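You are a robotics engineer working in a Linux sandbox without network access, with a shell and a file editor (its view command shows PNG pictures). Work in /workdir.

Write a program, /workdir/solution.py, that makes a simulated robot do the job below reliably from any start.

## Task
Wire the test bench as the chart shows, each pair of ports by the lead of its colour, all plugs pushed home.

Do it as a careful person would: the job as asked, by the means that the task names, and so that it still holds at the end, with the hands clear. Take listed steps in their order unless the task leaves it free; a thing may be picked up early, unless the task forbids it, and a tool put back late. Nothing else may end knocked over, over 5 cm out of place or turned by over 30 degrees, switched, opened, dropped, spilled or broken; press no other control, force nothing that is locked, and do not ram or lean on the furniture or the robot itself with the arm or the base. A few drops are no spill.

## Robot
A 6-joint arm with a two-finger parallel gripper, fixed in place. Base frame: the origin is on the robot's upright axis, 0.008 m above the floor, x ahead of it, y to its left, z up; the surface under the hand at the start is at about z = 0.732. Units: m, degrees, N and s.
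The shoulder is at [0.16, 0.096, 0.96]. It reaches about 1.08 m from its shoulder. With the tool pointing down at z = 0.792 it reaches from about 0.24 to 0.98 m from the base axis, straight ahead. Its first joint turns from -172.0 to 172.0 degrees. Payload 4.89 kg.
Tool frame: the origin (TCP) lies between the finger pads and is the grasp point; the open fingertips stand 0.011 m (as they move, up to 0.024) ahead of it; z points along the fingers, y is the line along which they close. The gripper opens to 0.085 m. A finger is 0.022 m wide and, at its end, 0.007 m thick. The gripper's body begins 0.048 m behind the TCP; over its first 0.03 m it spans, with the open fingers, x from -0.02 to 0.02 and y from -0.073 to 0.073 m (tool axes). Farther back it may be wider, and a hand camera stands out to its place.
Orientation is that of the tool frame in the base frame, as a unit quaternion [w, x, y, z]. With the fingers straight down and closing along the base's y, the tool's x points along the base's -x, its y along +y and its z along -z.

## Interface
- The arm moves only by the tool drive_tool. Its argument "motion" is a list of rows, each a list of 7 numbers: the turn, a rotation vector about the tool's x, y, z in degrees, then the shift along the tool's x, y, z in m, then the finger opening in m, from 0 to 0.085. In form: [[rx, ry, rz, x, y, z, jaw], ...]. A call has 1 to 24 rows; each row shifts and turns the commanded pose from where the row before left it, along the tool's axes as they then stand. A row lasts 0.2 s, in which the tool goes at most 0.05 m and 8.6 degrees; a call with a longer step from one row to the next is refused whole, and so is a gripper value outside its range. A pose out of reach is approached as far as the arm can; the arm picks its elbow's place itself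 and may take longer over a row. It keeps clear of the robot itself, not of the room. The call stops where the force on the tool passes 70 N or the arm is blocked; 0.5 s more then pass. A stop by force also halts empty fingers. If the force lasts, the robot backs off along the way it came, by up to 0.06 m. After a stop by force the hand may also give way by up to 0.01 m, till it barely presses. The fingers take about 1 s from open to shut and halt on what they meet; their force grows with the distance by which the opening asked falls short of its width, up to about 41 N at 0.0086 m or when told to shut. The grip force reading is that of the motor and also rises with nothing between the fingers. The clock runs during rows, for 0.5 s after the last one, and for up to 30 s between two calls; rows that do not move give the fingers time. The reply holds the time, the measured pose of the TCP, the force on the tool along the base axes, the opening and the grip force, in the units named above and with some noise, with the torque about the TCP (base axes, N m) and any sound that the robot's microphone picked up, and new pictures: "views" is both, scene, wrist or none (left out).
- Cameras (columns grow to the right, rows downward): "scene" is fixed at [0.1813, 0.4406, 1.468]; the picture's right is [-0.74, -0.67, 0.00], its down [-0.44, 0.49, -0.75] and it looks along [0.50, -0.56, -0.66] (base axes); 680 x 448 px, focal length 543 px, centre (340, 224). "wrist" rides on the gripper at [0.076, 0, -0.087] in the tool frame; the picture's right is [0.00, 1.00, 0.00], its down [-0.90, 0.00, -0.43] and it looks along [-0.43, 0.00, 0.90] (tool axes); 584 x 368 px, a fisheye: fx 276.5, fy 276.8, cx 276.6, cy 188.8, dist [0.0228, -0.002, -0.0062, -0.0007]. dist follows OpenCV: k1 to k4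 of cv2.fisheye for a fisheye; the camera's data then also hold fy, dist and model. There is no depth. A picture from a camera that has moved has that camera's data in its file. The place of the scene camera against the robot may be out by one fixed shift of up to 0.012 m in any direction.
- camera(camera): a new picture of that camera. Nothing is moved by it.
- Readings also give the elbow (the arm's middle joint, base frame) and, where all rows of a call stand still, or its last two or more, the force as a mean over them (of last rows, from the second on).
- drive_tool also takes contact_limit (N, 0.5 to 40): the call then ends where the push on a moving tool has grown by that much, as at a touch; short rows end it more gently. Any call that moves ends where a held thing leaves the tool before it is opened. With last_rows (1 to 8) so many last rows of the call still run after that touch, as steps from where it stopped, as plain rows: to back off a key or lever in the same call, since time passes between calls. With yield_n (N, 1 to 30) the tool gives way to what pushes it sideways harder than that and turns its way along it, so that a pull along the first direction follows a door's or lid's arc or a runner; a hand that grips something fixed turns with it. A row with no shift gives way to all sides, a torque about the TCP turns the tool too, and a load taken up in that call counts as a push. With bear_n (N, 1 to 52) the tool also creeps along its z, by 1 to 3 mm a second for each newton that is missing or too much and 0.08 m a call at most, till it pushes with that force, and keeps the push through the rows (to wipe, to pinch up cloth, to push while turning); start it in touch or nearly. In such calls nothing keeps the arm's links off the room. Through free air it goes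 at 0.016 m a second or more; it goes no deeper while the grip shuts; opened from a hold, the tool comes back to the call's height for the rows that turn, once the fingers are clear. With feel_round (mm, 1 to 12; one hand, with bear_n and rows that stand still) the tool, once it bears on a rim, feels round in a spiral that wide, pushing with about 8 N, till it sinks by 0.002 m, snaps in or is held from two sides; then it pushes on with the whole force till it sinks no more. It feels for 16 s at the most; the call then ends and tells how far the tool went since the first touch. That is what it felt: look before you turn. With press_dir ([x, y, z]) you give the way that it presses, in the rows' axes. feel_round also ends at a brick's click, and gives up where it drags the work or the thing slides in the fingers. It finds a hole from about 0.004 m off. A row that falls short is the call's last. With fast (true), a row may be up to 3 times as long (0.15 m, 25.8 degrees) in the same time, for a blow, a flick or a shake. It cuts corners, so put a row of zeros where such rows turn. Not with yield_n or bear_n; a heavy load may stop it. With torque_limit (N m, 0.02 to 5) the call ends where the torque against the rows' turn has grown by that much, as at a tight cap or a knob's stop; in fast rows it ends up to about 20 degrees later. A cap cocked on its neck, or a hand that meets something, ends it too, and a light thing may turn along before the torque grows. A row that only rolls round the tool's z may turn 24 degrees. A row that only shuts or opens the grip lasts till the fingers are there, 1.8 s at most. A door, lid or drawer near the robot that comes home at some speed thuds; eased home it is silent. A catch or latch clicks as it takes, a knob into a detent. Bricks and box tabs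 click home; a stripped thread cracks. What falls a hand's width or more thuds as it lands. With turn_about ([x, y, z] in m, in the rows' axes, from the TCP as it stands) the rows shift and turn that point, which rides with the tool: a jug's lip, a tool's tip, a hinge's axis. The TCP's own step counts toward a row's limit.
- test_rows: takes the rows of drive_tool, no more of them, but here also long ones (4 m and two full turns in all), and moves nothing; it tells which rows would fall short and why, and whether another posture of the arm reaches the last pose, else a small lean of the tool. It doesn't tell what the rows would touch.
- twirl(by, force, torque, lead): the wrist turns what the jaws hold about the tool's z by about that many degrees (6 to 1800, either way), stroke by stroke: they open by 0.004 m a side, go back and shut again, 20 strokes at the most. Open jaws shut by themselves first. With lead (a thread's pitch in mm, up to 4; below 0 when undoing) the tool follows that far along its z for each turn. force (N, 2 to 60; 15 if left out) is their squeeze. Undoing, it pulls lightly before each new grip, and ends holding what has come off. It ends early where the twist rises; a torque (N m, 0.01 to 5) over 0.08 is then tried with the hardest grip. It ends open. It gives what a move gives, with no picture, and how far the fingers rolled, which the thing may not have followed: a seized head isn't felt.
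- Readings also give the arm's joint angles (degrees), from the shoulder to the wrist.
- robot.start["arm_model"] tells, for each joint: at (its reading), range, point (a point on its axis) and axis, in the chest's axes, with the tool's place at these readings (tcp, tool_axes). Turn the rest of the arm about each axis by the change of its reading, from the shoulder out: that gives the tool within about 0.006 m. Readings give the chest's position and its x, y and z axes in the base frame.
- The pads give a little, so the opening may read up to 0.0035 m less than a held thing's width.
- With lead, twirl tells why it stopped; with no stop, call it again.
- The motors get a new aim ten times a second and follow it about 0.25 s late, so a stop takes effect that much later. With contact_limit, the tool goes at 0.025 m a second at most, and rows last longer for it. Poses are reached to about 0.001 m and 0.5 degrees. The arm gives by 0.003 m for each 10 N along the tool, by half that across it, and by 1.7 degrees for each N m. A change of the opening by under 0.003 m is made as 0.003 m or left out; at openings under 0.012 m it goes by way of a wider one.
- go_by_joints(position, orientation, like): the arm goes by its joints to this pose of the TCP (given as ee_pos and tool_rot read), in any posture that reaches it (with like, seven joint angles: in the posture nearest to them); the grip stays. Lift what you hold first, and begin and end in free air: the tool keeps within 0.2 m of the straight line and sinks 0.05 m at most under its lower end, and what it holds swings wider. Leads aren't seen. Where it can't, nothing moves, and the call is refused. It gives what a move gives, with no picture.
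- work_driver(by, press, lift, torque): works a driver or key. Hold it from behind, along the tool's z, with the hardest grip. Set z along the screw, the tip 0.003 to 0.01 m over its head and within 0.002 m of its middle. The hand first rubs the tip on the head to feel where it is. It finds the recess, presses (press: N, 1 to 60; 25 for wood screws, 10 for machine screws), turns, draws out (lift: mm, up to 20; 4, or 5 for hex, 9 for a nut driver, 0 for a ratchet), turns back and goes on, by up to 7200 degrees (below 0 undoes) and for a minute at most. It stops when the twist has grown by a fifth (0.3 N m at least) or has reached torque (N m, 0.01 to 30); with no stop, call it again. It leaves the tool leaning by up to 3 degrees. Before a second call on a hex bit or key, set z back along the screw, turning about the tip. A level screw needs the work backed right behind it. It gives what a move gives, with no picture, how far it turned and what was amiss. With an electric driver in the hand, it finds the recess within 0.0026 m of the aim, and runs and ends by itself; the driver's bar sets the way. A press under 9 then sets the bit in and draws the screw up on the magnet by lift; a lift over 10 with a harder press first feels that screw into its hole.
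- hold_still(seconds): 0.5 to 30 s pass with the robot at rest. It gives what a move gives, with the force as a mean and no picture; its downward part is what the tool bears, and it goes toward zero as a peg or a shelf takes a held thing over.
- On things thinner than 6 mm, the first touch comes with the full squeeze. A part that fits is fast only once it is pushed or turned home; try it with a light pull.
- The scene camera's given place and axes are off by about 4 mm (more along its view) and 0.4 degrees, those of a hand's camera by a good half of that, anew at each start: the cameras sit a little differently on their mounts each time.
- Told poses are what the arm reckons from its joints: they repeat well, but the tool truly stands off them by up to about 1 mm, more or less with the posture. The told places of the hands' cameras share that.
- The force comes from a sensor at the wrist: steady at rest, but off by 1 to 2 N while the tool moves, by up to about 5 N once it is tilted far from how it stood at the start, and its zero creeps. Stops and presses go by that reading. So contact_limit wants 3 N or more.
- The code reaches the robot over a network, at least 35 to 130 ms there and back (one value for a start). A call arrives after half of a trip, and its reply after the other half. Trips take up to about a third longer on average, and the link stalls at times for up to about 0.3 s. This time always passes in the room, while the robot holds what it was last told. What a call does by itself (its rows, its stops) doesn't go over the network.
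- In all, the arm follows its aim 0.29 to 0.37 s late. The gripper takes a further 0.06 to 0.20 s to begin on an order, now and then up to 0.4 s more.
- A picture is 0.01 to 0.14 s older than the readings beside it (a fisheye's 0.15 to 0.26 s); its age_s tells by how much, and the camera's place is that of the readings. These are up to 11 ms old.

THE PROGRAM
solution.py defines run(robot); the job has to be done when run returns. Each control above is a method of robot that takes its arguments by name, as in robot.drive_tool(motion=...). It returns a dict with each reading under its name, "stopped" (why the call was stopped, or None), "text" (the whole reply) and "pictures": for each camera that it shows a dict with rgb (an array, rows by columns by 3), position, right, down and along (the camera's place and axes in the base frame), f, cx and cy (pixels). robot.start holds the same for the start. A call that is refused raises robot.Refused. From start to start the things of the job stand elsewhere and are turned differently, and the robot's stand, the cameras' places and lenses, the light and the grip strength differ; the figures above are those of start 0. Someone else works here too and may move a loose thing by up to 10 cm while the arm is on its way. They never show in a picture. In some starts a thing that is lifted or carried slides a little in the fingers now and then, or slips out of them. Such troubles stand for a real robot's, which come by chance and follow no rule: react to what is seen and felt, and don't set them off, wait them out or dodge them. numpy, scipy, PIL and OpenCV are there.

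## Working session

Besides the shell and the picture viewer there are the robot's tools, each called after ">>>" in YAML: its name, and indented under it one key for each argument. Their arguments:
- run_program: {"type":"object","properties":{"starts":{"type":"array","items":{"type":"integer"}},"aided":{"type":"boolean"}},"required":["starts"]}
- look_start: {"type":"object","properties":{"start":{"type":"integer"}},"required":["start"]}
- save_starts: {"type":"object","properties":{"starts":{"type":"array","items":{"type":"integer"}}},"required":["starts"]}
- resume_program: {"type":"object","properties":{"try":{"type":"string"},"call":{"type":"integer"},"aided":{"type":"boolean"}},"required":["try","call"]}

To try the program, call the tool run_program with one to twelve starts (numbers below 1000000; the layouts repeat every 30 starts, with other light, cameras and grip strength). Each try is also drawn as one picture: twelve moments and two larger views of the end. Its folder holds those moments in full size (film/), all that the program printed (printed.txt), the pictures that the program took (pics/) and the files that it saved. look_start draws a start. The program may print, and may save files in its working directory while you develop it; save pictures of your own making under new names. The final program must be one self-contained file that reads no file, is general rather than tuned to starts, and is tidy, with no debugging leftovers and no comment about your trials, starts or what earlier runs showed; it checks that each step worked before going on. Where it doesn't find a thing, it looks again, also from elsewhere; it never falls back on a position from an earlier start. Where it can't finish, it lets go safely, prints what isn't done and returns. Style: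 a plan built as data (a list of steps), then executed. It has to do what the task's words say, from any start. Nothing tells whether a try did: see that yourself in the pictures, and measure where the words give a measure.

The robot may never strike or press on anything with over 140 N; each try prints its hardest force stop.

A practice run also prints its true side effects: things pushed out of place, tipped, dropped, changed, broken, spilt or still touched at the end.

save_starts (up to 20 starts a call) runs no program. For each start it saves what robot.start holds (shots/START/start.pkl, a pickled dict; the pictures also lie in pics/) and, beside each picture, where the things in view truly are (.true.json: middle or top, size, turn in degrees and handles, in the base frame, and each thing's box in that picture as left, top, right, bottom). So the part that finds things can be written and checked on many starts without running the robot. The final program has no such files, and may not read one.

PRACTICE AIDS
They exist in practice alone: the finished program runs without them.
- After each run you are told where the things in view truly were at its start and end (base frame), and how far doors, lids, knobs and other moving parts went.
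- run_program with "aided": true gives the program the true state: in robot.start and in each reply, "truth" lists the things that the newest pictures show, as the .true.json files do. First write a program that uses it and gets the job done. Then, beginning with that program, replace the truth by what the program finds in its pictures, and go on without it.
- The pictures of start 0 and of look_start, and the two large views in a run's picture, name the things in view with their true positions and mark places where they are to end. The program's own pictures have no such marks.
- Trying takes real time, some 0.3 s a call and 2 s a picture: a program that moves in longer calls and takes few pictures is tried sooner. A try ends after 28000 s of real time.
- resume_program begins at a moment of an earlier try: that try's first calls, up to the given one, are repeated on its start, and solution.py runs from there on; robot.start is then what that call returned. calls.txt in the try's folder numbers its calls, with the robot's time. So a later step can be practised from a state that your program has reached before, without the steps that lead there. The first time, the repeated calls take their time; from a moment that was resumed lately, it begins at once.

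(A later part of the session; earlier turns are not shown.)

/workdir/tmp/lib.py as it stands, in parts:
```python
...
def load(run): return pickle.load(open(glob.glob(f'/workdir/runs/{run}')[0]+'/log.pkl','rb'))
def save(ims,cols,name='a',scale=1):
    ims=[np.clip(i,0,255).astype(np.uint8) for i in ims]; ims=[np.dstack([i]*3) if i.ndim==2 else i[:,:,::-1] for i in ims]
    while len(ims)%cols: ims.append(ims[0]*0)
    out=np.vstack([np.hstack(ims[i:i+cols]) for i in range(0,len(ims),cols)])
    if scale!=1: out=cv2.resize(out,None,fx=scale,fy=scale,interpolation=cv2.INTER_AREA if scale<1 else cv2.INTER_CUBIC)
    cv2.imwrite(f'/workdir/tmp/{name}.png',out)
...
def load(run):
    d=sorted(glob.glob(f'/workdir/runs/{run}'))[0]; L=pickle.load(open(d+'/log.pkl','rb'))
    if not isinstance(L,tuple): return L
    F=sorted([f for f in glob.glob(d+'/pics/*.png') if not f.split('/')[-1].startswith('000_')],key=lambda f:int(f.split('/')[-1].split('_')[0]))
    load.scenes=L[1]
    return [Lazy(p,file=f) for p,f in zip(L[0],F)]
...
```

```bash
cd /workdir && cat src/p5_grips.py; cat tmp/fin.py; cat tmp/chk.py; cat tmp/groups.py; cat src/exp5.py
```

```text
# ---------------------------------------------------------------- planning grips and ways

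FINGERTIP, FINGER_HALF, FINGER_END = 0.0242, 0.011, 0.007
FOLDED = 0.215  # from the middle of a lead that is folded in two to the shoulders of its plugs
CLEARANCE, CARRY_HEIGHT = 0.0009, 0.056  # of the fingertips over the table: at a grip, and with a plug
ROOMY = 2.0  # the highest cost of a grip that is still worth trying
Grip = namedtuple("Grip", "tool jaw width cost")
# Poses along a cord from one of its ends, how far each is from the lead's middle, and whether that end belongs left.
Course = namedtuple("Course", "poses offsets from_left")
# A grip on a cord, the cord's pose there with x toward the end that belongs left, and how far from the middle it is.
Hold = namedtuple("Hold", "grip cord offset")


def device_points():
    """Points on the devices, which the hand has to keep clear of."""
    parts = [ring(-KNOB_LENGTH, KNOB_RADIUS) + [0.0, y, KNOB_HEIGHT] for y in KNOBS_Y]
    for front in FRONTS.values():
        ys = np.arange(front.right, front.left + 0.003, 0.005)
        parts.append(grid(0.0, ys, np.arange(front.top, front.bottom, -0.007)))
        parts.append(grid(np.arange(0.02, 0.15, 0.02), ys, front.top))
    return np.vstack([part.reshape(-1, 3) for part in parts])


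DEVICES = device_points()


def into_hand(tool, jaw, points):
    """How deep points lie in the hand, the gap between its fingers included; negative outside."""
    x, y, z = tool.inner(points).T
    above_tips = FINGERTIP - z
    side = jaw / 2 + np.interp(above_tips, [0.0, 0.010, 0.040, 0.043, 0.085], [FINGER_END, 0.0125, 0.015, 0.030, 0.060])
    front = np.interp(above_tips, [0.037, 0.050, 0.100, 0.102], [FINGER_HALF, 0.020, 0.020, 0.045])
    back = np.interp(above_tips, [0.037, 0.050, 0.088, 0.090], [FINGER_HALF, 0.020, 0.020, 0.110])
    return np.min([above_tips, side - abs(y), front + x, back - x], 0)


def clear_of_devices(tool, jaw=0.03, margin=0.003):
    return into_hand(tool, jaw, DEVICES[abs(DEVICES[:, 1] - tool.p[1]) < 0.16]).max() < -margin


def way_to(arm, start, goal):
    """Poses that lead from start to goal, turning the way that the wrist can, and around the devices."""
    def between(part):
        attitude = turned(part * swivel) @ start.R @ Rotation.from_rotvec(part * lean).as_matrix()
        return Pose(start.p + part * (goal.p - start.p), attitude)

    unwinding = arm.posture(start).twist - arm.posture(goal).twist
    swivel = unwinding + wrapped(heading_of(goal.R[:, 1]) - heading_of(start.R[:, 1]) - unwinding)
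    lean = Rotation.from_matrix((turned(swivel) @ start.R).T @ goal.R).as_rotvec()
    line = [between(part) for part in np.linspace(0.05, 0.95, 15)]
    back = next(back for back in np.arange(0.0, 0.5, 0.015)
                if all(clear_of_devices(pose.shifted(-back * AHEAD), margin=0.008) for pose in line))
    return [between(part).shifted(-back * AHEAD) for part in ((0.0, 0.5, 1.0) if back else (0.5,))] + [goal]


def tip_height(tool):
    return tool.outer(grid([-FINGER_HALF, FINGER_HALF], 0.0, FINGERTIP))[:, 2].min()


def tool_on(pose, tilt, behind, depth):
    """The tool with its fingers beside a thing that lies along the pose's x.

    The fingertips begin that far behind the pose's origin and reach that deep under it."""
    attitude = pose.R @ hand_down(0.0, tilt)
    lowest = pose.outer([-behind - 2 * FINGER_HALF * np.cos(np.radians(tilt)), 0.0, -depth])
    tool = Pose(lowest - attitude @ [FINGER_HALF, 0.0, FINGERTIP], attitude)
    return tool.shifted(max(CLEARANCE - tip_height(tool), 0.0) * UP)


def crowding(tool, jaw, cells, solids):
    """How much is in the fingers' way; about 1 for a grazing touch. Cords give way to the fingers' backs."""
    under_tips = ramp(abs(tool.inner(cells)[:, 1]) - jaw / 2 - FINGER_END, 0.002, -0.001)
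    soft = ramp(into_hand(tool, jaw, cells), -0.001, 0.003) * (0.15 + 0.85 * under_tips)
    return float(soft.sum() + 2 * ramp(into_hand(tool, jaw, solids), -0.001, 0.002).sum()) / 8


def plug_points(plugs):
    """Points that fill the bodies and pins of the plugs."""
    box = grid(span(0.04, CELL), span(0.008, CELL), span(0.008, CELL)).reshape(-1, 3)
    boxes = [(plug, plug.pose.outer(box)) for plug in plugs]
    return np.vstack([np.zeros((0, 3))] + [points[outside_plug(plug, points) < 0] for plug, points in boxes])


def other_plugs(plug, scene):
    return [other for other in scene.plugs + scene.seated
            if other.colour != plug.colour or np.linalg.norm(middle_of(other) - middle_of(plug)) > 0.008]


def cells_around(plug, scene):
    """The taken cells near a plug, without those of the plug and of the start of its cord."""
    near = np.linalg.norm(scene.cells[:, :2] - plug.pose.p[:2], axis=1) < 0.08
    cells, own = scene.cells[near], scene.colours[near] == plug.colour
    x, y, z = plug.pose.inner(cells).T
    flattened = plug.pose.outer(np.column_stack([x, y, 0.3 * z]))
    its_cord = (x < 0) & (np.hypot(y, 0.5 * z) < 0.002 - 0.1 * x)
    return cells[~(own & (its_cord | (outside_plug(plug, flattened) < 0.004))) & (outside_plug(plug, cells) > 0.001)]


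def covering(plug, cells):
    """How many cells lie over a plug, so that they would be lifted with it."""
    x, y, z = plug.pose.inner(cells).T
    return np.sum((z > 0.003) & (outside_plug(plug, plug.pose.outer(np.column_stack([x, y, 0 * z]))) < 0.001))


def rested(plug, scene):
    """The plug with its shoulder on the table, unless it is clearly propped up."""
    shape, resting = SHAPES[plug.kind], cross_section(plug.kind, plug.on_edge)[1] / 2
    place, pitch = plug.pose.p - SEEN_HIGHER.get(plug.colour, 0.0) * UP, pitch_of(plug.pose)
    alone = np.sum(outside_plug(plug, cells_around(plug, scene)) < 0.004) < 3
    if pitch < 1.5 and (alone or pitch > -2.0):
        pitch = 0.0
    slope = np.sin(np.radians(pitch))
    lowest = max(resting, resting - shape.length * slope, 0.002 + shape.pin * slope)
    if place[2] < lowest + (0.003 if alone else 0.0012):
        place[2] = lowest
    return plug._replace(pose=Pose(place, turned(heading_of(plug.pose.R[:, 0]), pitch)))


def home_pose(tool, plug, port):
    """Where the tool is when the plug that it took at that pose is home in the port."""
    along = unit(np.cross(tool.R[:, 1], plug.pose.R[:, 2]))
    centred = tool.outer(tool.inner(plug.pose.p) * [1.0, 0.0, 1.0])
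    held = Pose(centred, np.column_stack([along, tool.R[:, 1], np.cross(along, tool.R[:, 1])]))
    return Pose(port_place(port)) @ held.inverse() @ tool


def usable(arm, tool, jaw):
    return all(arm.reaches(pose) and clear_of_devices(pose, jaw) for pose in (tool, tool @ Pose(-0.06 * UP)))


def hindmost(arm, y):
    """The least x at which the hand gets down to the table."""
    return max(arm.nearest(Pose([TABLE_FRONT, y, z], hand_down())).p[0] for z in (0.025, 0.07))


def best_grip(arm, grips, limit, suits=lambda grip: True):
    """The cheapest usable grip under the limit, or None; places where a grip has failed cost extra."""
    def cost(grip):
        tips = grip.tool.outer(FINGERTIP * UP)
        return grip.cost + sum(0.6 * ROOMY for miss in arm.misses if np.linalg.norm(miss - tips) < 0.006)

    return next((grip for grip in sorted(grips, key=cost)
                 if cost(grip) < limit and usable(arm, grip.tool, grip.jaw) and suits(grip)), None)


def plugging_grip(arm, scene, plug, port):
    """The best grip with which the plug can be put into the port, or None."""
    if plug.on_edge:
        return None
    shape, cells, solids = SHAPES[plug.kind], cells_around(plug, scene), plug_points(other_plugs(plug, scene))
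    covered, grips = covering(plug, np.vstack([cells, solids])) / 12, []
    tilts = (26,) if port.startswith("SUPPLY") else (10, 18, 26)
    depths = (shape.height / 2 + 0.001, 0.0028)
    for tilt, behind, depth, gap in product(tilts, (0.0035, 0.007, 0.011), depths, (0.011, 0.006)):
        tool, jaw = tool_on(plug.pose, tilt, behind, depth), shape.width + gap
        overhang = max(behind + 0.0003 * tilt + 0.012 - shape.length, 0.0)
        awkward = 0.01 * (tilt - 10) + 20 * behind + 150 * overhang + 0.4 * (depth < 0.003) + 0.15 * (gap < 0.01)
        grips.append(Grip(tool, jaw, shape.width, awkward + covered + crowding(tool, jaw, cells, solids)))
    limit = 3 * ROOMY if in_port(plug) else ROOMY
    return best_grip(arm, grips, limit, lambda grip: arm.reaches(home_pose(grip.tool, plug, port)))


def courses(scene, colour):
    """How a loose lead runs from each of its plugs or, if none was made out, from one of its ends.

    A USB-A plug is the right way up when it is the left one."""
    def course(poses, length, kind=None):
        bend = sum(wrapped(np.diff([heading_of(pose.R[:, 0]) for pose in poses])))
        from_left = kind == "USB-A" if kind and not SHAPES[kind].round else bend > 0
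        return Course(poses, abs(PACE * np.arange(1, len(poses) + 1) - length / 2), from_left)

    cells = scene.cells[scene.colours == colour]
    traces = [(trace_cord(plug, cells, 0.85 * CORD_LENGTH), plug.kind) for plug in scene.plugs if plug.colour == colour]
    found = [course(poses, CORD_LENGTH, kind) for poses, kind in traces if len(poses) > 5]
    if not any(min(offsets) < 0.04 for _, offsets, _ in found):
        poses = longest_cord(cells)
        if PACE * len(poses) > 0.7 * CORD_LENGTH:
            return [course(poses, PACE * len(poses))]
    return found


def burden(scene, colour):
    """About how many other leads lie on a lead, going by the colour that shows where they cross."""
    def line(of):
        cords = [np.array([pose.p[:2] for pose in course.poses]) for course in courses(scene, of)]
        return np.vstack([np.zeros((0, 2))] + [np.linspace(cord[:-1], cord[1:], 8).reshape(-1, 2) for cord in cords])

    own, total = line(colour), 0.0
    for other in set(COLOURS) - {colour}:
        crossings = np.insert(own[cKDTree(line(other)).query(own)[0] < 0.001], 2, 1.5 * CORD, axis=1)
        if len(crossings):
            near = sorted(scene.views, key=lambda v: np.linalg.norm(v.view.pose.p - crossings.mean(0)))[:6]
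            theirs, its = (sum(v.view.sample(crossings[None], v.maps[shown] * v.valid).mean() for v in near)
                           for shown in (other, colour))
            total += ramp(theirs - its, -0.5, 0.5)
    return total


def middle_hold(arm, scene, colour):
    """The best hold near the middle of a loose lead, or None."""
    solids, choices = plug_points(scene.plugs + scene.seated), {}
    for course in courses(scene, colour):
        for pose, offset in zip(course.poses[5:], course.offsets[5:]):
            x, y, z = pose.inner(scene.cells).T
            beside = (scene.colours != colour) | (np.hypot(y, 0.3 * z) > 0.0055 + 25 * x * x)
            cells = scene.cells[beside & (np.hypot(x, y) < 0.07)]
            for gap, turn in product((0.02, 0.013, 0.008), (0, 180)):
                tool, jaw = tool_on(pose @ Pose(R=turned(turn)), 0, -FINGER_HALF, 0.016), CORD + gap
                awkward = 40 * offset + 0.004 / gap + abs(arm.posture(tool).twist) / 1000
                grip = Grip(tool, jaw, CORD, awkward + crowding(tool, jaw, cells, solids))
                choices[grip] = Hold(grip, pose @ Pose(R=turned(0 if course.from_left else 180)), offset)
    return choices.get(best_grip(arm, choices, np.inf))
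# offline access to runs of the final build (pics/ only)
from lib import *
import json,os
TAG=['']
def pics(run):
    F=sorted(glob.glob(f'/workdir/runs/{run}/pics/*_wrist.json'),key=lambda f:int(f.split('/')[-1].split('_')[0]))
    return {int(f.split('/')[-1].split('_')[0]):f for f in F}
def pic(f): d=json.load(open(f)); d['rgb']=cv2.imread(f[:-4]+'png')[:,:,::-1]; return View(d)
def bench(run):
    c=f'/workdir/tmp/bench_{run}.pkl'
    if not os.path.exists(c):
        P=pics(run); K=[k for k in P if k>0]
        fr=spot_bench(pic(f'/workdir/runs/{run}/pics/000_scene.json'),TABLE_HEIGHT)
        fr,_=align_fronts([pic(P[k]) for k in K[:2]],fr); m=Pose()
        for reach in (.009,.004): fr,m,n=fit_bench([pic(P[k]) for k in K[2:12]],fr,m,reach)
        pickle.dump((fr.p,fr.R,m.p,m.R),open(c,'wb'))
    a=pickle.load(open(c,'rb')); return Pose(*a[:2]),Pose(*a[2:])
def scene_of(run,a,b,wired=()):
    fr,m=bench(run); P=pics(run); arm=Arm.__new__(Arm); arm.frame=fr; arm.mount=m; arm.misses=[]; arm.swings=[-109,120]
    return arm,read_scene([LeadView(pic(P[k]).placed(fr,m)) for k in P if a<=k<=b],wired)
def src(p): return f'Pose({p.p.tolist()},{p.R.tolist()})'
RGB=[(230,200,0),(0,0,0),(220,30,30),(255,255,255),(30,80,230),(20,160,50)]
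def top(s,label,sc=460):
    im=np.full((int(.52*sc),int(.86*sc),3),130,np.uint8); cells=s.cells
    def px(P): P=np.atleast_2d(P); return np.rint(np.c_[(.23-P[:,1])*sc,(.006-P[:,0])*sc]).astype(int)
    o=np.argsort(cells[:,2])
    for q,c in zip(px(cells[o]),s.colours[o]): im[max(q[1]-1,0):max(q[1]+1,0),max(q[0]-1,0):max(q[0]+1,0)]=RGB[COLOURS.index(c)]
    for p in s.plugs+s.seated:
        h=SHAPES[p.kind]; w=cross_section(p.kind,p.on_edge)[0]/2+.002
        cv2.polylines(im,[px(p.pose.outer([[0,w,0],[h.pin,0,0],[0,-w,0],[-h.length,-w,0],[-h.length,w,0]]))],True,(0,255,255) if p.score>.8 else (255,0,255),1)
    cv2.putText(im,label,(3,len(im)-5),0,.45,(0,255,255)); im[-1]=im[:,-1]=0
    return im
def where(run,a,b):
    fr,m=bench(run); P=pics(run)
    print(' '.join(f'{k}:'+','.join(str(int(round(x*100))) for x in pic(P[k]).placed(fr,m).pose.p) for k in P if a<=k<=b))
from fin import *
ORD=['SUPPLY +','BOOT BOX +','TESTER 12 V','SUPPLY 12 V','SUPPLY -','BOOT BOX -','HUB 4','PHONE C','HUB 3','PHONE A']
def check(name,txt):
    P=np.array(txt.split(),float).reshape(10,2); M=np.array([[(SHAPES[PORTS[p].kind].pin-SHAPES[PORTS[p].kind].length)/2,PORTS[p].y] for p in ORD])*1000
    U,_,V=np.linalg.svd((P-P.mean(0)).T@(M-M.mean(0))); R=U@np.diag([1,np.linalg.det(U@V)])@V; E=(P-P.mean(0))@R-(M-M.mean(0))
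    print(name,'depth spread',E[:,0].min().round(1),E[:,0].max().round(1),'side',abs(E[:,1]).max().round(1))
def blue(runs):
    ims=[]
    for r in runs:
        fr,m=bench(r); P=pics(r); V=[pic(P[k]).placed(fr,m) for k in list(P)[-32:]]
        for port in ('HUB 1','PHONE B'):
            y=PORTS[port].y; v=min(V[::-1],key=lambda v:round(np.linalg.norm(v.pose.p-[-.06-.076,y,.237])/.06))
            lvs=[LeadView(u) for u in V if abs(u.pose.p[1]-y)<.15 and u.pose.p[2]>.22][-5:]; pl=plug_in_port(lvs,'blue',port); print(r[-3:],port,pl and (round(pl.pose.p[0]*1000,1),round(pl.score,2)),end=' | ')
            c=np.rint(v.project(port_place(port)-.012*AHEAD)).astype(int); im=cv2.resize(v.rgb[c[1]-36:c[1]+36,c[0]-36:c[0]+36][::-1,::-1],(144,144),interpolation=cv2.INTER_CUBIC)
            cv2.putText(im,r[-3:],(2,140),0,.45,(255,0,0)); ims.append(im)
    save(ims,8)
import glob,sys
for r in sys.argv[2:]:
    K=sorted(int(f.split('/')[-1].split('_')[0]) for f in glob.glob(f'/workdir/runs/{r}/pics/*_wrist.json'))
    G=[[K[0]]]
    for a,b in zip(K,K[1:]):
        if b-a>3: G.append([])
        G[-1].append(b)
    print(r,' '.join(f'{g[0]}-{g[-1]}({len(g)})' for g in G[:int(sys.argv[1])]))
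def _run(robot):
    arm=Arm(robot); arm.jaw=0.02; p=arm.pose
    for i in range(10):
        goal=p.shifted([0.02*i,-0.02*i,0.0]); arm.move(goal.shifted(0.02*UP),jaw=0.024); arm.settle(goal.shifted(0.005*UP)); n=SPY[0].n
        lower_to(arm,goal.p); a=(arm.pose.p-goal.p)[2]*1000; n=SPY[0].n-n; arm.move(jaw=0.0,rest=1)
        print(n,'%.2f %.2f'%(a,(arm.pose.p-goal.p)[2]*1000),end='; ')
```

```bash
cd /workdir && sed -n 1,336p src/p4_leads.py
```

```text
# ---------------------------------------------------------------- seeing the leads

COLOURS = [colour for colour, _, _ in CHART]
# Hue, its spread, and the saturation at the lead's outline.
HUES = {"red": (0, 20, 0.34), "yellow": (49, 16, 0.41), "green": (132, 30, 0.21), "blue": (220, 20, 0.35)}
SEEN_HIGHER = {"black": -0.0012, "white": 0.001}  # by their shadow and their shading
CELL, PACE = 0.002, 0.008  # the grain of space, and of a traced cord
# Where a cord is looked for next: how far ahead, and how far aside at the most.
ONWARD = [(0.009, 0.0067), (0.016, 0.0088), (0.024, 0.0112), (0.032, 0.0136),
          (0.020, 0.018), (0.040, 0.012), (0.048, 0.012), (0.056, 0.012)]
Plug = namedtuple("Plug", "colour kind pose on_edge score")


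def local_mean(image, mask, sigma):
    return blurred(image * mask, sigma) / (blurred(mask, sigma) + 1e-4)


def whiteness(rgb, light, plain):
    """The white lead is a little brighter and warmer than the table, and has sharp edges."""
    warmth = np.log((rgb[..., :2].mean(-1) + 8) / (rgb[..., 2] + 8))
    warmer = local_mean(warmth, plain, 1.0) - local_mean(warmth, plain, 14)
    warmer = np.clip(warmer, -0.02, 0.03) * (rgb.max(-1) < 240)
    ridge, brighter = (light - local_mean(light, plain, sigma) for sigma in (4, 18))
    white = plain * ramp(0.5 * ridge + 0.6 * brighter + 1.2 * warmer, 0.025, 0.11)
    edges = (blurred(ridge * plain, 0.8) > 0.06) & (white > 0.9)
    return white * ndimage.binary_dilation(ndimage.binary_dilation(edges, iterations=20, mask=white > 0.5))


def bright_streaks(light, plain):
    """Even where it is as dull as the table, the white cord stands out from the shadow on both its sides."""
    ridge = local_mean(light, plain, 0.7) - local_mean(light, plain, 3)
    grain = max(1.5 * np.median(abs(ridge[plain])), 0.007)
    return ramp(ridge / grain, 1.5, 4.0) * ndimage.binary_erosion(plain, iterations=3)


class LeadView:
    """A wrist view of the table that tells for each pixel how much it looks like each lead."""

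    def __init__(self, view, jaw=0.0):
        self.view = view
        rays = view.rays()
        table_x = view.pose.p[0] + rays[..., 0] * view.pose.p[2] / np.maximum(-rays[..., 2], 0.05)
        self.valid = clear_of_hand(view.pixels(), jaw) & (table_x < -0.001) & (rays[..., 2] < -0.35)
        rgb = blurred(view.rgb, 0.6)
        samples = rgb[self.valid][::7]
        table = np.median(samples[samples.sum(1) >= np.median(samples.sum(1))], 0)
        hue, saturation, value = cv2.split(cv2.cvtColor(rgb / table, cv2.COLOR_RGB2HSV))
        grey = self.valid & (saturation < 0.2)

        def shade(image):
            """How the bare table darkens toward the devices."""
            middles = np.r_[np.arange(-0.5, 12) * 0.003, 0.1]
            strips = np.minimum(-table_x / 0.003, 12).astype(int) + 1
            strips = np.where(grey & (abs(rays[..., 1]) < 0.6), strips, 0)[:, ::3]
            present = np.unique(strips)[1:]
            return np.interp(-table_x, middles[present], ndimage.median(image[:, ::3], strips, present))

        value = value / np.clip(shade(value), 0.4, 1.0)
        self.maps = {colour: ramp(saturation / edge, 0.4, 1.6) * (abs(wrapped(hue - middle)) < spread) * (value > 0.2)
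                     for colour, (middle, spread, edge) in HUES.items()}
        self.maps["black"] = ramp(value, 0.64, 0.38) * ramp(saturation, 0.40, 0.26)
        plain = ndimage.binary_erosion(grey & (value > 0.55), np.ones((3, 3)))
        light = 0.37 * np.log((rgb + 8) / (290 - rgb)).mean(-1)
        streaks = bright_streaks(light - shade(light), plain)
        self.maps["white"] = np.maximum(whiteness(rgb, light - shade(light), plain), 0.5 * streaks)
        self.maps = {colour: likeness.astype(np.float16) for colour, likeness in self.maps.items()}
        self.taken = np.max(list(self.maps.values()), 0)
        self.streaked = ndimage.binary_dilation(streaks > 0.65)

    def lookup(self, points):
        """The indices of those points that the view shows well, and their pixels."""
        near = np.flatnonzero(abs(points[:, 1] - self.view.pose.p[1]) < 0.24)
        height, width = self.valid.shape
        column, row = np.clip(np.rint(self.view.project(points[near])), 0, [width - 1, height - 1]).astype(int).T
        valid = self.valid[row, column]
        return near[valid], (row[valid], column[valid])


def carve(lead_views, cells):
    """Those of the cells of space that the views agree are taken, with their likeness to each lead."""
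    seen, faint, empty = np.zeros((3, len(cells)), np.int8)
    for lead_view in lead_views:
        index, pixels = lead_view.lookup(cells)
        bare = lead_view.taken[pixels] < 0.4
        seen[index] += 1
        faint[index] += bare
        empty[index] += bare & ~lead_view.streaked[pixels]
        cells, seen, faint, empty = (a[empty < 2] for a in (cells, seen, faint, empty))
    keep = (seen >= 2) & (empty <= (seen >= 5))
    cells, seen, faint = cells[keep], seen[keep], faint[keep]
    likeness = np.zeros((len(cells), len(COLOURS)))
    for lead_view in lead_views:
        index, pixels = lead_view.lookup(cells)
        likeness[index] += np.column_stack([lead_view.maps[colour][pixels] for colour in COLOURS])
    likeness /= seen[:, None]
    keep = (likeness.max(1) > 0.42) & (likeness.max(1) > 0.6 * likeness.sum(1))
    keep &= (faint <= (seen >= 5)) | (likeness.argmax(1) == COLOURS.index("white")) & (seen >= 3)
    return cells[keep], likeness[keep]


def carve_table(lead_views):
    """The cells over the table that the leads take, with the colour of each and its likeness to that."""
    xs, zs = np.arange(-CELL, TABLE_FRONT, -CELL), np.arange(CELL, 0.052, CELL)
    strips = np.array_split(np.arange(MAT_EDGE - 0.03, TABLE_LEFT + 0.03, CELL), 45)
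    cells, likeness = map(np.vstack, zip(*(carve(lead_views, grid(xs, ys, zs).reshape(-1, 3)) for ys in strips)))
    colours = np.array(COLOURS)[likeness.argmax(1)]
    # Beyond the bare table, only these colours stand out from the surroundings.
    keep = np.isin(colours, ["red", "yellow", "blue"]) | (cells[:, 1] > MAT_EDGE) & (cells[:, 1] < TABLE_LEFT - 0.015)
    return cells[keep], colours[keep], likeness[keep].max(1, initial=0)


def follow(cells, start, length):
    """Poses along the cord that runs back from the start pose, each with its x toward the start."""
    points = list(start.outer([[0.0, 0.0, 0.0], [-PACE, 0.0, 0.0]]))
    while len(points) < length / PACE:
        way, offsets = unit(points[-1] - points[-2]), cells - points[-1]
        ahead = offsets @ way
        aside = np.linalg.norm((offsets - np.outer(ahead, way)) * [1.0, 1.0, 0.6], axis=1)
        groups = (offsets[(abs(ahead - reach) < 0.004) & (aside < width)] for reach, width in ONWARD)
        found = next((group for group in groups if len(group) > 1), None)
        if found is None:
            break
        points.append(points[-1] + PACE * unit(found.mean(0)))
    return [Pose(point, turned(heading_of(before - after)))
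            for before, point, after in zip(points, points[1:], points[2:])]


def trace_cord(plug, cells, length):
    return follow(cells, plug.pose @ Pose(-SHAPES[plug.kind].length * AHEAD), length)


def longest_cord(cells):
    """The longest stretch of cord through the cells of one lead, wherever it begins."""
    best = []
    for seed in cells[np.unique(cells[:, :2] // 0.02, axis=0, return_index=True)[1]]:
        around = cells[np.linalg.norm(cells - seed, axis=1) < PACE]
        along = np.linalg.svd(around[:, :2] - around[:, :2].mean(0))[2][0]
        outward = follow(cells, Pose(around.mean(0), turned(heading_of(along))), LEAD_LENGTH)
        if outward:
            best = max(best, follow(cells, outward[-1] @ Pose(R=turned(180)), LEAD_LENGTH), key=len)
    return best


def ring(x, radius):
    angles = np.linspace(0, 2 * np.pi, 16, endpoint=False)
    return np.column_stack([np.full(16, x), radius * np.cos(angles), radius * np.sin(angles)])


def cross_section(kind, on_edge):
    """Width and height of a plug as it lies."""
    shape = SHAPES[kind]
    return (shape.height, shape.width) if on_edge else (shape.width, shape.height)


def plug_parts(kind, on_edge=False):
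    """The corners of a plug's convex parts: body, strain relief, pin, and where the cord may run."""
    shape, (width, height) = SHAPES[kind], cross_section(kind, on_edge)
    if shape.round:
        body = np.vstack([ring(0, width / 2), ring(-shape.length, width / 2)])
    else:
        top = height / 2 - 0.0007
        body = grid([0, -shape.length], [-width / 2, width / 2], [-top, top]).reshape(-1, 3)
    relief = np.vstack([ring(-shape.length, 0.0032), ring(-shape.length - 0.01, 0.0024)])
    pin = np.vstack([ring(x, shape.pin_width / 2 + 0.001) for x in (0, shape.pin + 0.001)])
    cord = np.vstack([ring(-shape.length - 0.009, 0.004), ring(-shape.length - 0.02, 0.008)])
    return body, relief, pin, cord


def outline_distances(view, pose, parts, pixels):
    """For each convex part, how many pixels each of the pixels lies outside its outline."""
    origin, *ends = view.project(pose.outer(np.vstack([np.zeros(3), 0.001 * np.eye(3)]) - 0.012 * AHEAD))
    edges = np.array([np.arctan2(*(end - origin)[::-1]) for end in ends])
    angles = np.r_[edges[0] + np.arange(12) * np.pi / 6, edges[1:] + np.pi / 2, edges[1:] - np.pi / 2]
    normals = np.column_stack([np.cos(angles), np.sin(angles)])
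    along = normals @ pixels.T
    return [(along - (normals @ view.project(pose.outer(part)).T).max(1)[:, None]).max(0) for part in parts]


def outside_plug(plug, points):
    """How far points lie outside the plug, its pin and its strain relief."""
    shape, (width, height) = SHAPES[plug.kind], cross_section(plug.kind, plug.on_edge)
    x, y, z = plug.pose.inner(points).T
    half = np.where(x > 0.002, shape.pin_width / 2, np.where(x > -shape.length - 0.003, width / 2, 0.0035))
    return np.max([x - shape.pin, -x - shape.length - 0.01, abs(y) - half, abs(z) - height / 2], 0)


class Outline:
    """Compares a plug's outline with what the nearest views show within a margin of it."""

    def __init__(self, lead_views, plug, margin=0.003):
        parts, self.windows, self.thinning = plug_parts(plug.kind, plug.on_edge), [], 0.0
        self.solid = parts[:2]
        if plug.colour == "white" and not in_port(plug):  # its rim and shaded lower part don't stand out from the table
            parts[0][:, 2], self.thinning = np.maximum(parts[0][:, 2], 0.001), 0.7
        for lead_view in sorted(lead_views, key=lambda v: np.linalg.norm(v.view.pose.p - plug.pose.p)):
            view = lead_view.view
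            corners = view.project(plug.pose.outer(np.vstack(self.solid)))
            reach = margin * view.focal[0] / np.linalg.norm(view.pose.p - plug.pose.p)
            low = np.maximum(corners.min(0) - reach, 0).astype(int)
            high = np.maximum(corners.max(0) + reach + 2, 0).astype(int)
            pixels = np.argwhere(lead_view.valid[low[1]:high[1], low[0]:high[0]].T) + low
            body, relief, pin, cord = outline_distances(view, plug.pose, parts, pixels)
            area = cv2.contourArea(cv2.convexHull(corners[:len(parts[0])].astype(np.float32)))
            shown, needed = (relief < 0, 15) if in_port(plug) else (body < 0, 0.6 * area + 20)
            if shown.sum() < needed:
                continue
            keep = (np.minimum(body, relief) < reach) & (cord > 0)
            if plug.colour not in HUES:  # the metal may look black or white
                keep &= (pin > 0) | (body < -1)
            at = tuple(pixels[keep].T[::-1])
            own = lead_view.maps[plug.colour][at]
            self.windows.append((view, pixels[keep], own, ramp(lead_view.taken[at] - own, 0.6, 0.2)))
            if len(self.windows) == 4:
                break

    def _compare(self, pose):
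        """For each pixel: how much the plug would fill it, its colour does, and no other lead does."""
        distances = [np.minimum(*outline_distances(view, pose, self.solid, pixels))
                     for view, pixels, _, _ in self.windows]
        own, bare = (np.concatenate([window[i] for window in self.windows]) for i in (2, 3))
        return ramp(np.concatenate(distances) + self.thinning, 1.1, -1.1), own, bare

    def misfit(self, pose):
        model, own, bare = self._compare(pose)
        return (model - own) * bare

    def score(self, pose):
        """Up to 1 for a perfect fit."""
        if not self.windows:
            return 0.0
        model, own, bare = self._compare(pose)
        misfit = ramp(abs(model - own), 0.15, 0.85) * bare + 0.3 * model * (1 - bare)
        return float(1 - misfit.sum() / (model.sum() + 1))


def in_port(plug):
    return plug.pose.p[0] > -SHAPES[plug.kind].pin - 0.001 and abs(plug.pose.p[2] - PORT_HEIGHT) < 0.004


def middle_of(plug):
    return plug.pose.outer(-SHAPES[plug.kind].length / 2 * AHEAD)


def pitch_of(pose):
    return -float(np.degrees(np.arcsin(pose.R[2, 0])))


def fit_plug(lead_views, guess):
    """The plug near the guess whose outline fits the views best."""
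    half, resting = SHAPES[guess.kind].length / 2 * AHEAD, cross_section(guess.kind, guess.on_edge)[1] / 2

    def pose_of(x):
        return Pose(x[:3] / 1000, turned(x[3], x[4])) @ Pose(half)

    def residuals(x):
        raised = x[2] - 1000 * resting
        return np.r_[outline.misfit(pose_of(x)), 0.8 * raised / np.hypot(1, raised / 3), 0.35 * x[4]]

    x = np.r_[1000 * guess.pose.outer(-half), heading_of(guess.pose.R[:, 0]), pitch_of(guess.pose)]
    for margin, rounds in ((0.004, 5), (0.003, 3)):
        outline = Outline(lead_views, guess._replace(pose=pose_of(x)), margin)
        if not outline.windows:
            return guess._replace(score=0.0)
        for _ in range(rounds):
            now = residuals(x)
            slopes = np.array([(residuals(x + nudge) - now) / 0.05 for nudge in 0.05 * np.eye(5)])
            x -= np.clip(np.linalg.solve(slopes @ slopes.T + 0.05 * np.eye(5), slopes @ now), -4, 4)
    return guess._replace(pose=pose_of(x), score=outline.score(pose_of(x)))


def plug_in_port(lead_views, colour, port):
    """The plug that fits the views best of those that stick in the port, wholly or in part; None if it is empty."""
    def sticking(gap, skew):
        plug = Plug(colour, kind, Pose(port_place(port) - gap * AHEAD, turned(skew)), False, 0.0)
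        return plug._replace(score=Outline(lead_views, plug).score(plug.pose) - 0.004 * abs(skew))

    kind = PORTS[port].kind
    plugs = [sticking(gap, 0) for gap in np.arange(0.0, SHAPES[kind].pin, 0.0015)]
    plugs += [sticking(0.0015, skew) for skew in (-15, -10, -5, 5, 10, 15)]
    return max((plug for plug in plugs if plug.score > 0.3), key=lambda plug: plug.score, default=None)


def plug_guesses(cells, likeness, count):
    """Middle and heading of the places where the cells of one lead look most like a plug."""
    if len(cells) < 20:
        return []
    corner = cells[:, :2].min(0) - 0.03
    index = np.rint((cells[:, :2] - corner) / CELL).astype(int)
    plan = np.zeros(index.max(0) + 16, np.float32)
    np.maximum.at(plan, tuple(index.T), ramp(likeness, 0.3, 0.7))
    headings, scores = np.arange(0, 360, 10), []
    for heading in headings:
        x, y, _ = np.moveaxis(grid(span(0.03, CELL), span(0.03, CELL), 0.0) @ turned(heading), -1, 0)
        body, cord = (abs(x) < 0.011) & (abs(y) < 0.005), (abs(x + 0.02) < 0.006) & (abs(y) < 0.0015)
        bare = (abs(x + 0.02) < 0.004) & (abs(abs(y) - 0.007) < 0.002)
        bare |= (abs(x) < 0.011) & (abs(abs(y) - 0.012) < 0.002)
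        beyond = (abs(x - 0.023) < 0.006) & (abs(y) < 0.003)
        kernel = body / body.sum() + 0.4 * cord / cord.sum() - 0.7 * bare / bare.sum() - 0.3 * beyond / beyond.sum()
        scores.append(cv2.filter2D(plan, -1, kernel))
    best, turn = np.max(scores, 0), np.argmax(scores, 0)
    guesses = []
    while len(guesses) < count and best.max() > 0.72:
        i, j = np.unravel_index(best.argmax(), best.shape)
        middle = corner + CELL * np.array([i, j])
        heights = cells[np.linalg.norm(cells[:, :2] - middle, axis=1) < 0.014, 2]
        guesses.append((np.array([*middle, np.percentile(heights, 30)]), headings[turn[i, j]]))
        cv2.ellipse(best, (int(j), int(i)), (4, 10), -float(headings[turn[i, j]]), 0, 360, 0, -1)
    return guesses


def find_plugs(lead_views, cells, likeness, colour, kinds):
    """At most one plug for each of the kinds, among the cells of one lead."""
    def fitted(kind, centre, on_edge):
        plug = fit_plug(lead_views, Plug(colour, kind, centre @ Pose(SHAPES[kind].length / 2 * AHEAD), on_edge, 0.0))
        cordless = len(trace_cord(plug, cells, 0.08)) < 6
        return plug._replace(score=plug.score - 0.15 * cordless)

    fits = []
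    for middle, heading in plug_guesses(cells, likeness, len(kinds) + 2):
        for turn, on_edge in ((0, False), (180, False), (0, True)):
            tries = [fitted(kind, Pose(middle, turned(heading + turn)), on_edge)
                     for kind in set(kinds) if not (on_edge and SHAPES[kind].round)]
            fits += tries
            if any(plug.score > 0.88 for plug in tries):
                break
    plugs, wanted, used = [], list(kinds), []
    for plug in sorted(fits, key=lambda plug: -plug.score):
        apart = all(outside_plug(other, middle_of(plug)) > 0.002 for other in used)
        if apart and plug.score > (0.62 if colour == "white" else 0.72):
            used.append(plug)
            if plug.kind in wanted:
                wanted.remove(plug.kind)
                plugs.append(plug)
    return plugs
```

```bash
cd /workdir/tmp && cat lib.py; python3 - <<'E'
from fin import *
for f in ('loops.pkl','scenes.pkl'):
    d=pickle.load(open(f,'rb')); print(f,type(d),len(d))
    for k in (d if isinstance(d,dict) else range(len(d))):
        v=d[k]; print('  ',k,[type(x).__name__ if not isinstance(x,str) else x for x in v])
E
python3 groups.py 60 032_start630; cat ../runs/032_start630/printed.txt | head -20
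```

```text
import pickle,glob,sys,time
src=''.join(open(f).read() for f in sorted(glob.glob('/workdir/src/p?_*.py')))
open('/workdir/tmp/_all.py','w').write(src)
exec(compile(src,'/workdir/tmp/_all.py','exec'))
np.set_printoptions(suppress=True,linewidth=200)
def load(run): return pickle.load(open(glob.glob(f'/workdir/runs/{run}')[0]+'/log.pkl','rb'))
def save(ims,cols,name='a',scale=1):
    ims=[np.clip(i,0,255).astype(np.uint8) for i in ims]; ims=[np.dstack([i]*3) if i.ndim==2 else i[:,:,::-1] for i in ims]
    while len(ims)%cols: ims.append(ims[0]*0)
    out=np.vstack([np.hstack(ims[i:i+cols]) for i in range(0,len(ims),cols)])
    if scale!=1: out=cv2.resize(out,None,fx=scale,fy=scale,interpolation=cv2.INTER_AREA if scale<1 else cv2.INTER_CUBIC)
    cv2.imwrite(f'/workdir/tmp/{name}.png',out)
class Lazy(dict):
    def __missing__(s,k):
        assert k=='rgb'; im=cv2.imread(s['file'])[:,:,::-1]; assert int(im.astype(np.int64).sum())==s['sum']; return im
def load(run):
    d=sorted(glob.glob(f'/workdir/runs/{run}'))[0]; L=pickle.load(open(d+'/log.pkl','rb'))
    if not isinstance(L,tuple): return L
    F=sorted([f for f in glob.glob(d+'/pics/*.png') if not f.split('/')[-1].startswith('000_')],key=lambda f:int(f.split('/')[-1].split('_')[0]))
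    load.scenes=L[1]
    return [Lazy(p,file=f) for p,f in zip(L[0],F)]
def note(*a): print(*[np.round(x,2) if isinstance(x,(float,np.ndarray)) else x for x in a])
loops.pkl <class 'list'> 8
   0 ['630:444', 'ndarray', 'ndarray', 'list']
   1 ['630:506', 'ndarray', 'ndarray', 'list']
   2 ['630:584', 'ndarray', 'ndarray', 'list']
   3 ['630:663', 'ndarray', 'ndarray', 'list']
   4 ['630:743', 'ndarray', 'ndarray', 'list']
   5 ['723:478', 'ndarray', 'ndarray', 'list']
   6 ['723:561', 'ndarray', 'ndarray', 'list']
   7 ['723:639', 'ndarray', 'ndarray', 'list']
scenes.pkl <class 'list'> 18
   0 ['557:464', 'ndarray', 'ndarray', 'list']
   1 ['557:499', 'ndarray', 'ndarray', 'list']
   2 ['557:533', 'ndarray', 'ndarray', 'list']
   3 ['557:35', 'ndarray', 'ndarray', 'list']
   4 ['526:36', 'ndarray', 'ndarray', 'list']
   5 ['124:20', 'ndarray', 'ndarray', 'list']
   6 ['225:20', 'ndarray', 'ndarray', 'list']
   7 ['322:20', 'ndarray', 'ndarray', 'list']
   8 ['354:20', 'ndarray', 'ndarray', 'list']
   9 ['016_start47:0', 'ndarray', 'ndarray', 'list']
   10 ['016_start47:7', 'ndarray', 'ndarray', 'list']
   11 ['013_start21:29', 'ndarray', 'ndarray', 'list']
   12 ['016_start40:0', 'ndarray', 'ndarray', 'list']
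   13 ['016_start44:0', 'ndarray', 'ndarray', 'list']
   14 ['019_start59:8', 'ndarray', 'ndarray', 'list']
   15 ['019_start56:0', 'ndarray', 'ndarray', 'list']
   16 ['013_start20:0', 'ndarray', 'ndarray', 'list']
   17 ['013_start20:5', 'ndarray', 'ndarray', 'list']
032_start630 0-28(19) 36-67(24) 71-71(1) 94-124(25) 145-172(25) 197-223(25) 246-272(25) 295-346(49) 368-377(9) 407-415(9) 444-450(7) 470-530(58) 549-609(58) 628-687(58) 709-767(58) 790-797(8) 831-838(8) 868-872(5) 893-900(8) 933-940(8) 972-976(5) 996-1020(25) 1043-1050(8) 1087-1095(8) 1134-1163(30) 1184-1191(8) 1226-1234(8) 1269-1275(7) 1294-1301(8) 1341-1348(8) 1379-1384(6) 1402-1409(7) 1427-1432(6) 1450-1456(7) 1476-1482(7) 1499-1506(7) 1526-1532(7) 1549-1555(7) 1573-1578(6) 1595-1600(6) 1619-1624(6) 1642-1646(5)
A step didn't work: plug_in green
A step didn't work: plug_in green
A step didn't work: plug_in green
A step didn't work: plug_in green
A step didn't work: plug_in green
A step didn't work: plug_in green
A step didn't work: plug_in green
A step didn't work: plug_in green
```

```bash
cd /workdir/tmp && python3 - <<'E'
from fin import *
d=pickle.load(open('loops.pkl','rb'))
ims=[]
for name,cells,col,plugs in d:
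    print(name,[p if not hasattr(p,'kind') else (p.colour,p.kind,p.on_edge,round(p.score,2)) for p in plugs if p[0]=='green'][:3].__repr__()[:420])
    c=cells[col=='green']
    y0=np.median(c[:,1])
    im=np.full((400,150,3),130,np.uint8)
    o=np.argsort(c[:,2])
    for p in c[o]:
        u=int(75-(p[1]-y0)*1000); v=int(-p[0]*1000)
        colr=cv2.applyColorMap(np.uint8([[min(p[2]/0.05,1)*255]]),cv2.COLORMAP_JET)[0,0][::-1]
        if 0<u<149 and 0<v<399: im[v-1:v+1,u-1:u+1]=colr
    cv2.putText(im,name,(2,395),0,.45,(255,255,255)); im[:,-1]=0
    ims.append(im)
save(ims,8)
E
```

```text
630:444 [('green', 'USB-A', array([-0.20123462, -0.1539287 ,  0.00847824]), array([[ 0.99768702,  0.06796166,  0.00134822],
       [-0.0679616 ,  0.99768793, -0.00009184],
       [-0.00135134,  0.        ,  0.99999909]]), True, 0.9629542830495424), ('green', 'USB-C', array([-0.20414537, -0.1810183 ,  0.00643956]), array([[ 0.97686143,  0.21363705, -0.01004745],
       [-0.21362576,  0.9769131 ,  0.00219724],
       [ 0.01028
630:506 [('green', 'USB-A', array([-0.06393068, -0.50330692,  0.0083969 ]), array([[ 0.98909057,  0.14592033,  0.02017699],
       [-0.14588998,  0.98929634, -0.00297609],
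       [-0.0203953 ,  0.        ,  0.99979199]]), True, 0.9642918135498476), ('green', 'USB-C', array([-0.07528054, -0.5369579 ,  0.00627092]), array([[ 0.96653175,  0.25613483,  0.01453704],
       [-0.25610586,  0.96664107, -0.00385194],
       [-0.01503
630:584 [('green', 'USB-A', array([-0.09070329, -0.47859936,  0.00862201]), array([[ 0.99613522,  0.08782784, -0.0009421 ],
       [-0.0878278 ,  0.99613567,  0.00008306],
       [ 0.00094576,  0.        ,  0.99999955]]), True, 0.9479593593892354), ('green', 'USB-C', array([-0.10575491, -0.52896321,  0.00694044]), array([[ 0.9613416 ,  0.27523371, -0.00829076],
       [-0.27522347,  0.96137735,  0.00237357],
       [ 0.00862
630:663 [('green', 'USB-A', array([-0.06811259, -0.52028389,  0.00926824]), array([[ 0.99711139,  0.07416223, -0.01639635],
       [-0.07415221,  0.99724619,  0.00121935],
       [ 0.01644162,  0.        ,  0.99986483]]), True, 0.9493967150997622), ('green', 'USB-C', array([-0.08105231, -0.55420065,  0.00715991]), array([[ 0.98418159,  0.17686925, -0.01019124],
       [-0.17685977,  0.98423436,  0.00183139],
       [ 0.01035
630:743 [('green', 'USB-A', array([-0.07006472, -0.50616841,  0.00886496]), array([[ 0.9973231 ,  0.07275212, -0.00733289],
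       [-0.07275015,  0.99735005,  0.0005349 ],
       [ 0.00735237,  0.        ,  0.99997297]]), True, 0.9532484340192617), ('green', 'USB-C', array([-0.08630609, -0.53961161,  0.00682648]), array([[ 0.98419214,  0.17703087, -0.00508876],
       [-0.17702851,  0.9842053 ,  0.00091533],
       [ 0.00517
723:478 []
723:561 [('green', 'USB-A', array([-0.08807913, -0.42169278,  0.00944462]), array([[ 0.99072402, -0.13588633, -0.00090876],
       [ 0.13588627,  0.99072443, -0.00012464],
       [ 0.00091727,  0.        ,  0.99999958]]), True, 0.9134242027011746), ('green', 'USB-C', array([-0.07269381, -0.43729428,  0.00620018]), array([[ 0.99772173, -0.06673587,  0.00988289],
       [ 0.0667326 ,  0.99777068,  0.00066102],
       [-0.00990
723:639 [('green', 'USB-A', array([-0.09250364, -0.40961263,  0.00503089]), array([[ 0.95332914, -0.30129375, -0.0196372 ],
       [ 0.30122985,  0.95353137, -0.0062049 ],
       [ 0.02059418, -0.        ,  0.99978792]]), False, 0.9560808124128111), ('green', 'USB-C', array([-0.07457351, -0.43948364,  0.004279  ]), array([[ 0.99372715, -0.11170898, -0.0052398 ],
       [ 0.11170742,  0.99374096, -0.00058902],
       [ 0.0052
```

View /workdir/tmp/a.png

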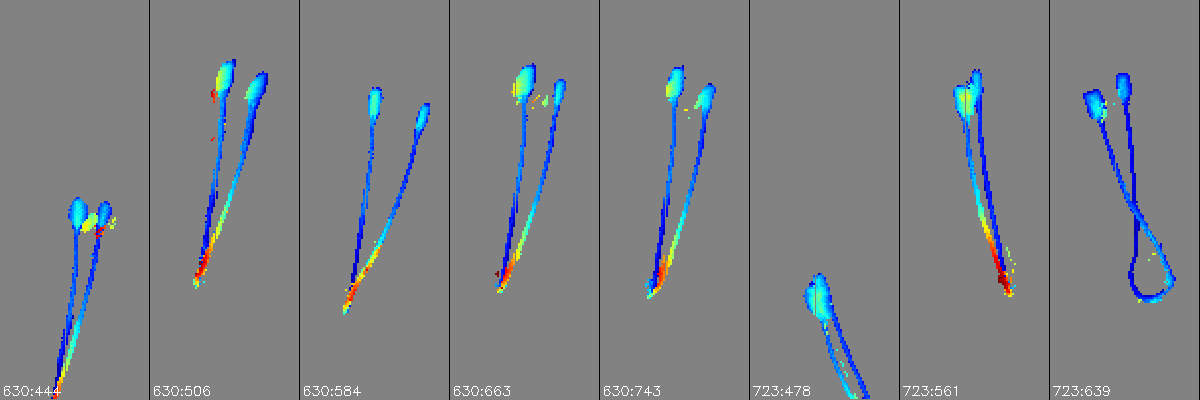

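```bash
cd /workdir/tmp && cat ed.py; cat ../src/dev.py | head -60; sed -n '420,424p' ../runs/032_start630/calls.txt | cut -c1-200; cat ../runs/032_start630/pics/470_wrist.json | cut -c1-600
```

```text
def sub(f,a,b):
    f='/workdir/src/'+f; s=open(f).read(); assert s.count(a)==1,(s.count(a),a); open(f,'w').write(s.replace(a,b))
def cut(f,a,b,new):
    f='/workdir/src/'+f; s=open(f).read(); assert s.count(a)==1,(s.count(a),a); i=s.index(a); j=s.index(b,i+1) if b else len(s); open(f,'w').write(s[:i]+new+s[j:])


# ---- development only
import pickle, time, traceback
LOG = []; SCENES = []; NOTES = open('notes.txt', 'w'); SPY = []
class Spy:
    def __init__(s, robot):
        s._r = robot; s.start = robot.start; s.Refused = robot.Refused; s.n = 0; s.last = robot.start; SPY[:] = [s]
    def __getattr__(s, name):
        f = getattr(s._r, name)
        def call(**kw):
            r = f(**kw); s.n += name != 'camera'
            if 'ee_pos' in r: s.last = r
            if r.get('heard') and r['heard'] != 'snap': note('HEARD', r['heard'])
            if r.get('stopped') and 'contact_limit' not in kw: note('STOPPED', r['stopped'])
            for c, pic in (r.get('pictures') or {}).items():
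                d = dict(pic); d.update(tag=TAG[0], call=s.n, truth=r.get('truth'), ee_pos=s.last['ee_pos'], tool_rot=s.last['tool_rot'], jaw=s.last['grip_width'], t=s.last['t'])
                if ARM: d.update(frame=(ARM[0].frame.p, ARM[0].frame.R), mount=(ARM[0].mount.p, ARM[0].mount.R))
                d['sum'] = int(np.asarray(d.pop('rgb'), np.int64).sum())
                LOG.append(d)
            return r
        return call
def note(*a):
    def f(x):
        if isinstance(x, np.ndarray): return '[' + ' '.join('%.1f' % v for v in x.ravel()) + ']'
        return '%.2f' % x if isinstance(x, (float, np.floating)) else str(x)
    NOTES.write('c%d p%d ' % (SPY[0].n, len(LOG) - 1) + ' '.join(map(f, a)) + '\n'); NOTES.flush()
def snap(arm, tag):
    TAG[0] = tag; arm.robot.camera(camera='wrist')
KEPT = []
def keep_scene(scene, pending, seated):
    KEPT[:] = [scene]
    SCENES.append(dict(pic=len(LOG) - 1, n=len(scene.views), cells=scene.cells.astype(np.float16), colours=np.array([(COLOURS + ['']).index(c) for c in scene.colours], np.int8),
                       plugs=[(p.colour, p.kind, p.pose.p, p.pose.R, p.on_edge, p.score) for p in scene.plugs + scene.seated], pending=[tuple(s) for s in pending], seated=[tuple(s) for s in seated]))
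    pickle.dump((LOG, SCENES), open('log.pkl', 'wb'))
    note('scene', len(SCENES) - 1, 'views', len(scene.views), 't', int(SPY[0].last['t']))
def note_plug(tag, arm, p):
    s = SHAPES[p.kind]; c = p.pose.outer((s.pin - s.length) / 2 * AHEAD); fr = arm.frame; e = ''
    T = [t for d in LOG[-2:] for t in d['truth'] or [] if t['name'] == p.colour + ' plug']
    if T:
        t = min(T, key=lambda t: np.linalg.norm(fr.inner(t['centre']) - c))
        e = np.r_[(c - fr.inner(t['centre'])) @ p.pose.R * 1000, (heading_of((fr @ p.pose).R[:, 0]) - t['yaw']) % 180 - 90, t.get('tilt', 90) - 90]
    note(tag, p.colour, p.kind, 'EDGE' * p.on_edge, p.score, p.pose.p * 1000, 'hd', int(heading_of(p.pose.R[:, 0])), 'pitch', -np.degrees(np.arcsin(p.pose.R[2, 0])), 'err', e)
TAG = ['']; ARM = []
_init = Arm.__init__
def _init2(s, robot):
    _init(s, robot); ARM[:] = [s]
Arm.__init__ = _init2
_run = run
def run(robot):
    t0 = time.time()
    try:
        _run(Spy(robot))
    except Exception:
        note('CRASH', traceback.format_exc()); print(traceback.format_exc()[-400:])
    finally:
        pickle.dump((LOG, SCENES), open('log.pkl', 'wb'))
        note('END real %.0f s' % (time.time() - t0), 'sim', SPY[0].last['t'])
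420 1161.3 s drive_tool
421 1166.2 s drive_tool
422 1169.1 s drive_tool
423 1171.6 s drive_tool
424 1174.1 s drive_tool
{"position": [0.6513, -0.4708, 0.9733], "right": [-0.0252, 0.9997, -0.0021], "down": [0.9042, 0.0237, 0.4264], "along": [0.4262, 0.0089, -0.9045], "f": 276.5, "cx": 276.6, "cy": 188.8, "fy": 276.8, "dist": [0.0228, -0.002, -0.0062, -0.0007], "model": "fisheye", "age_s": 0.184}
```

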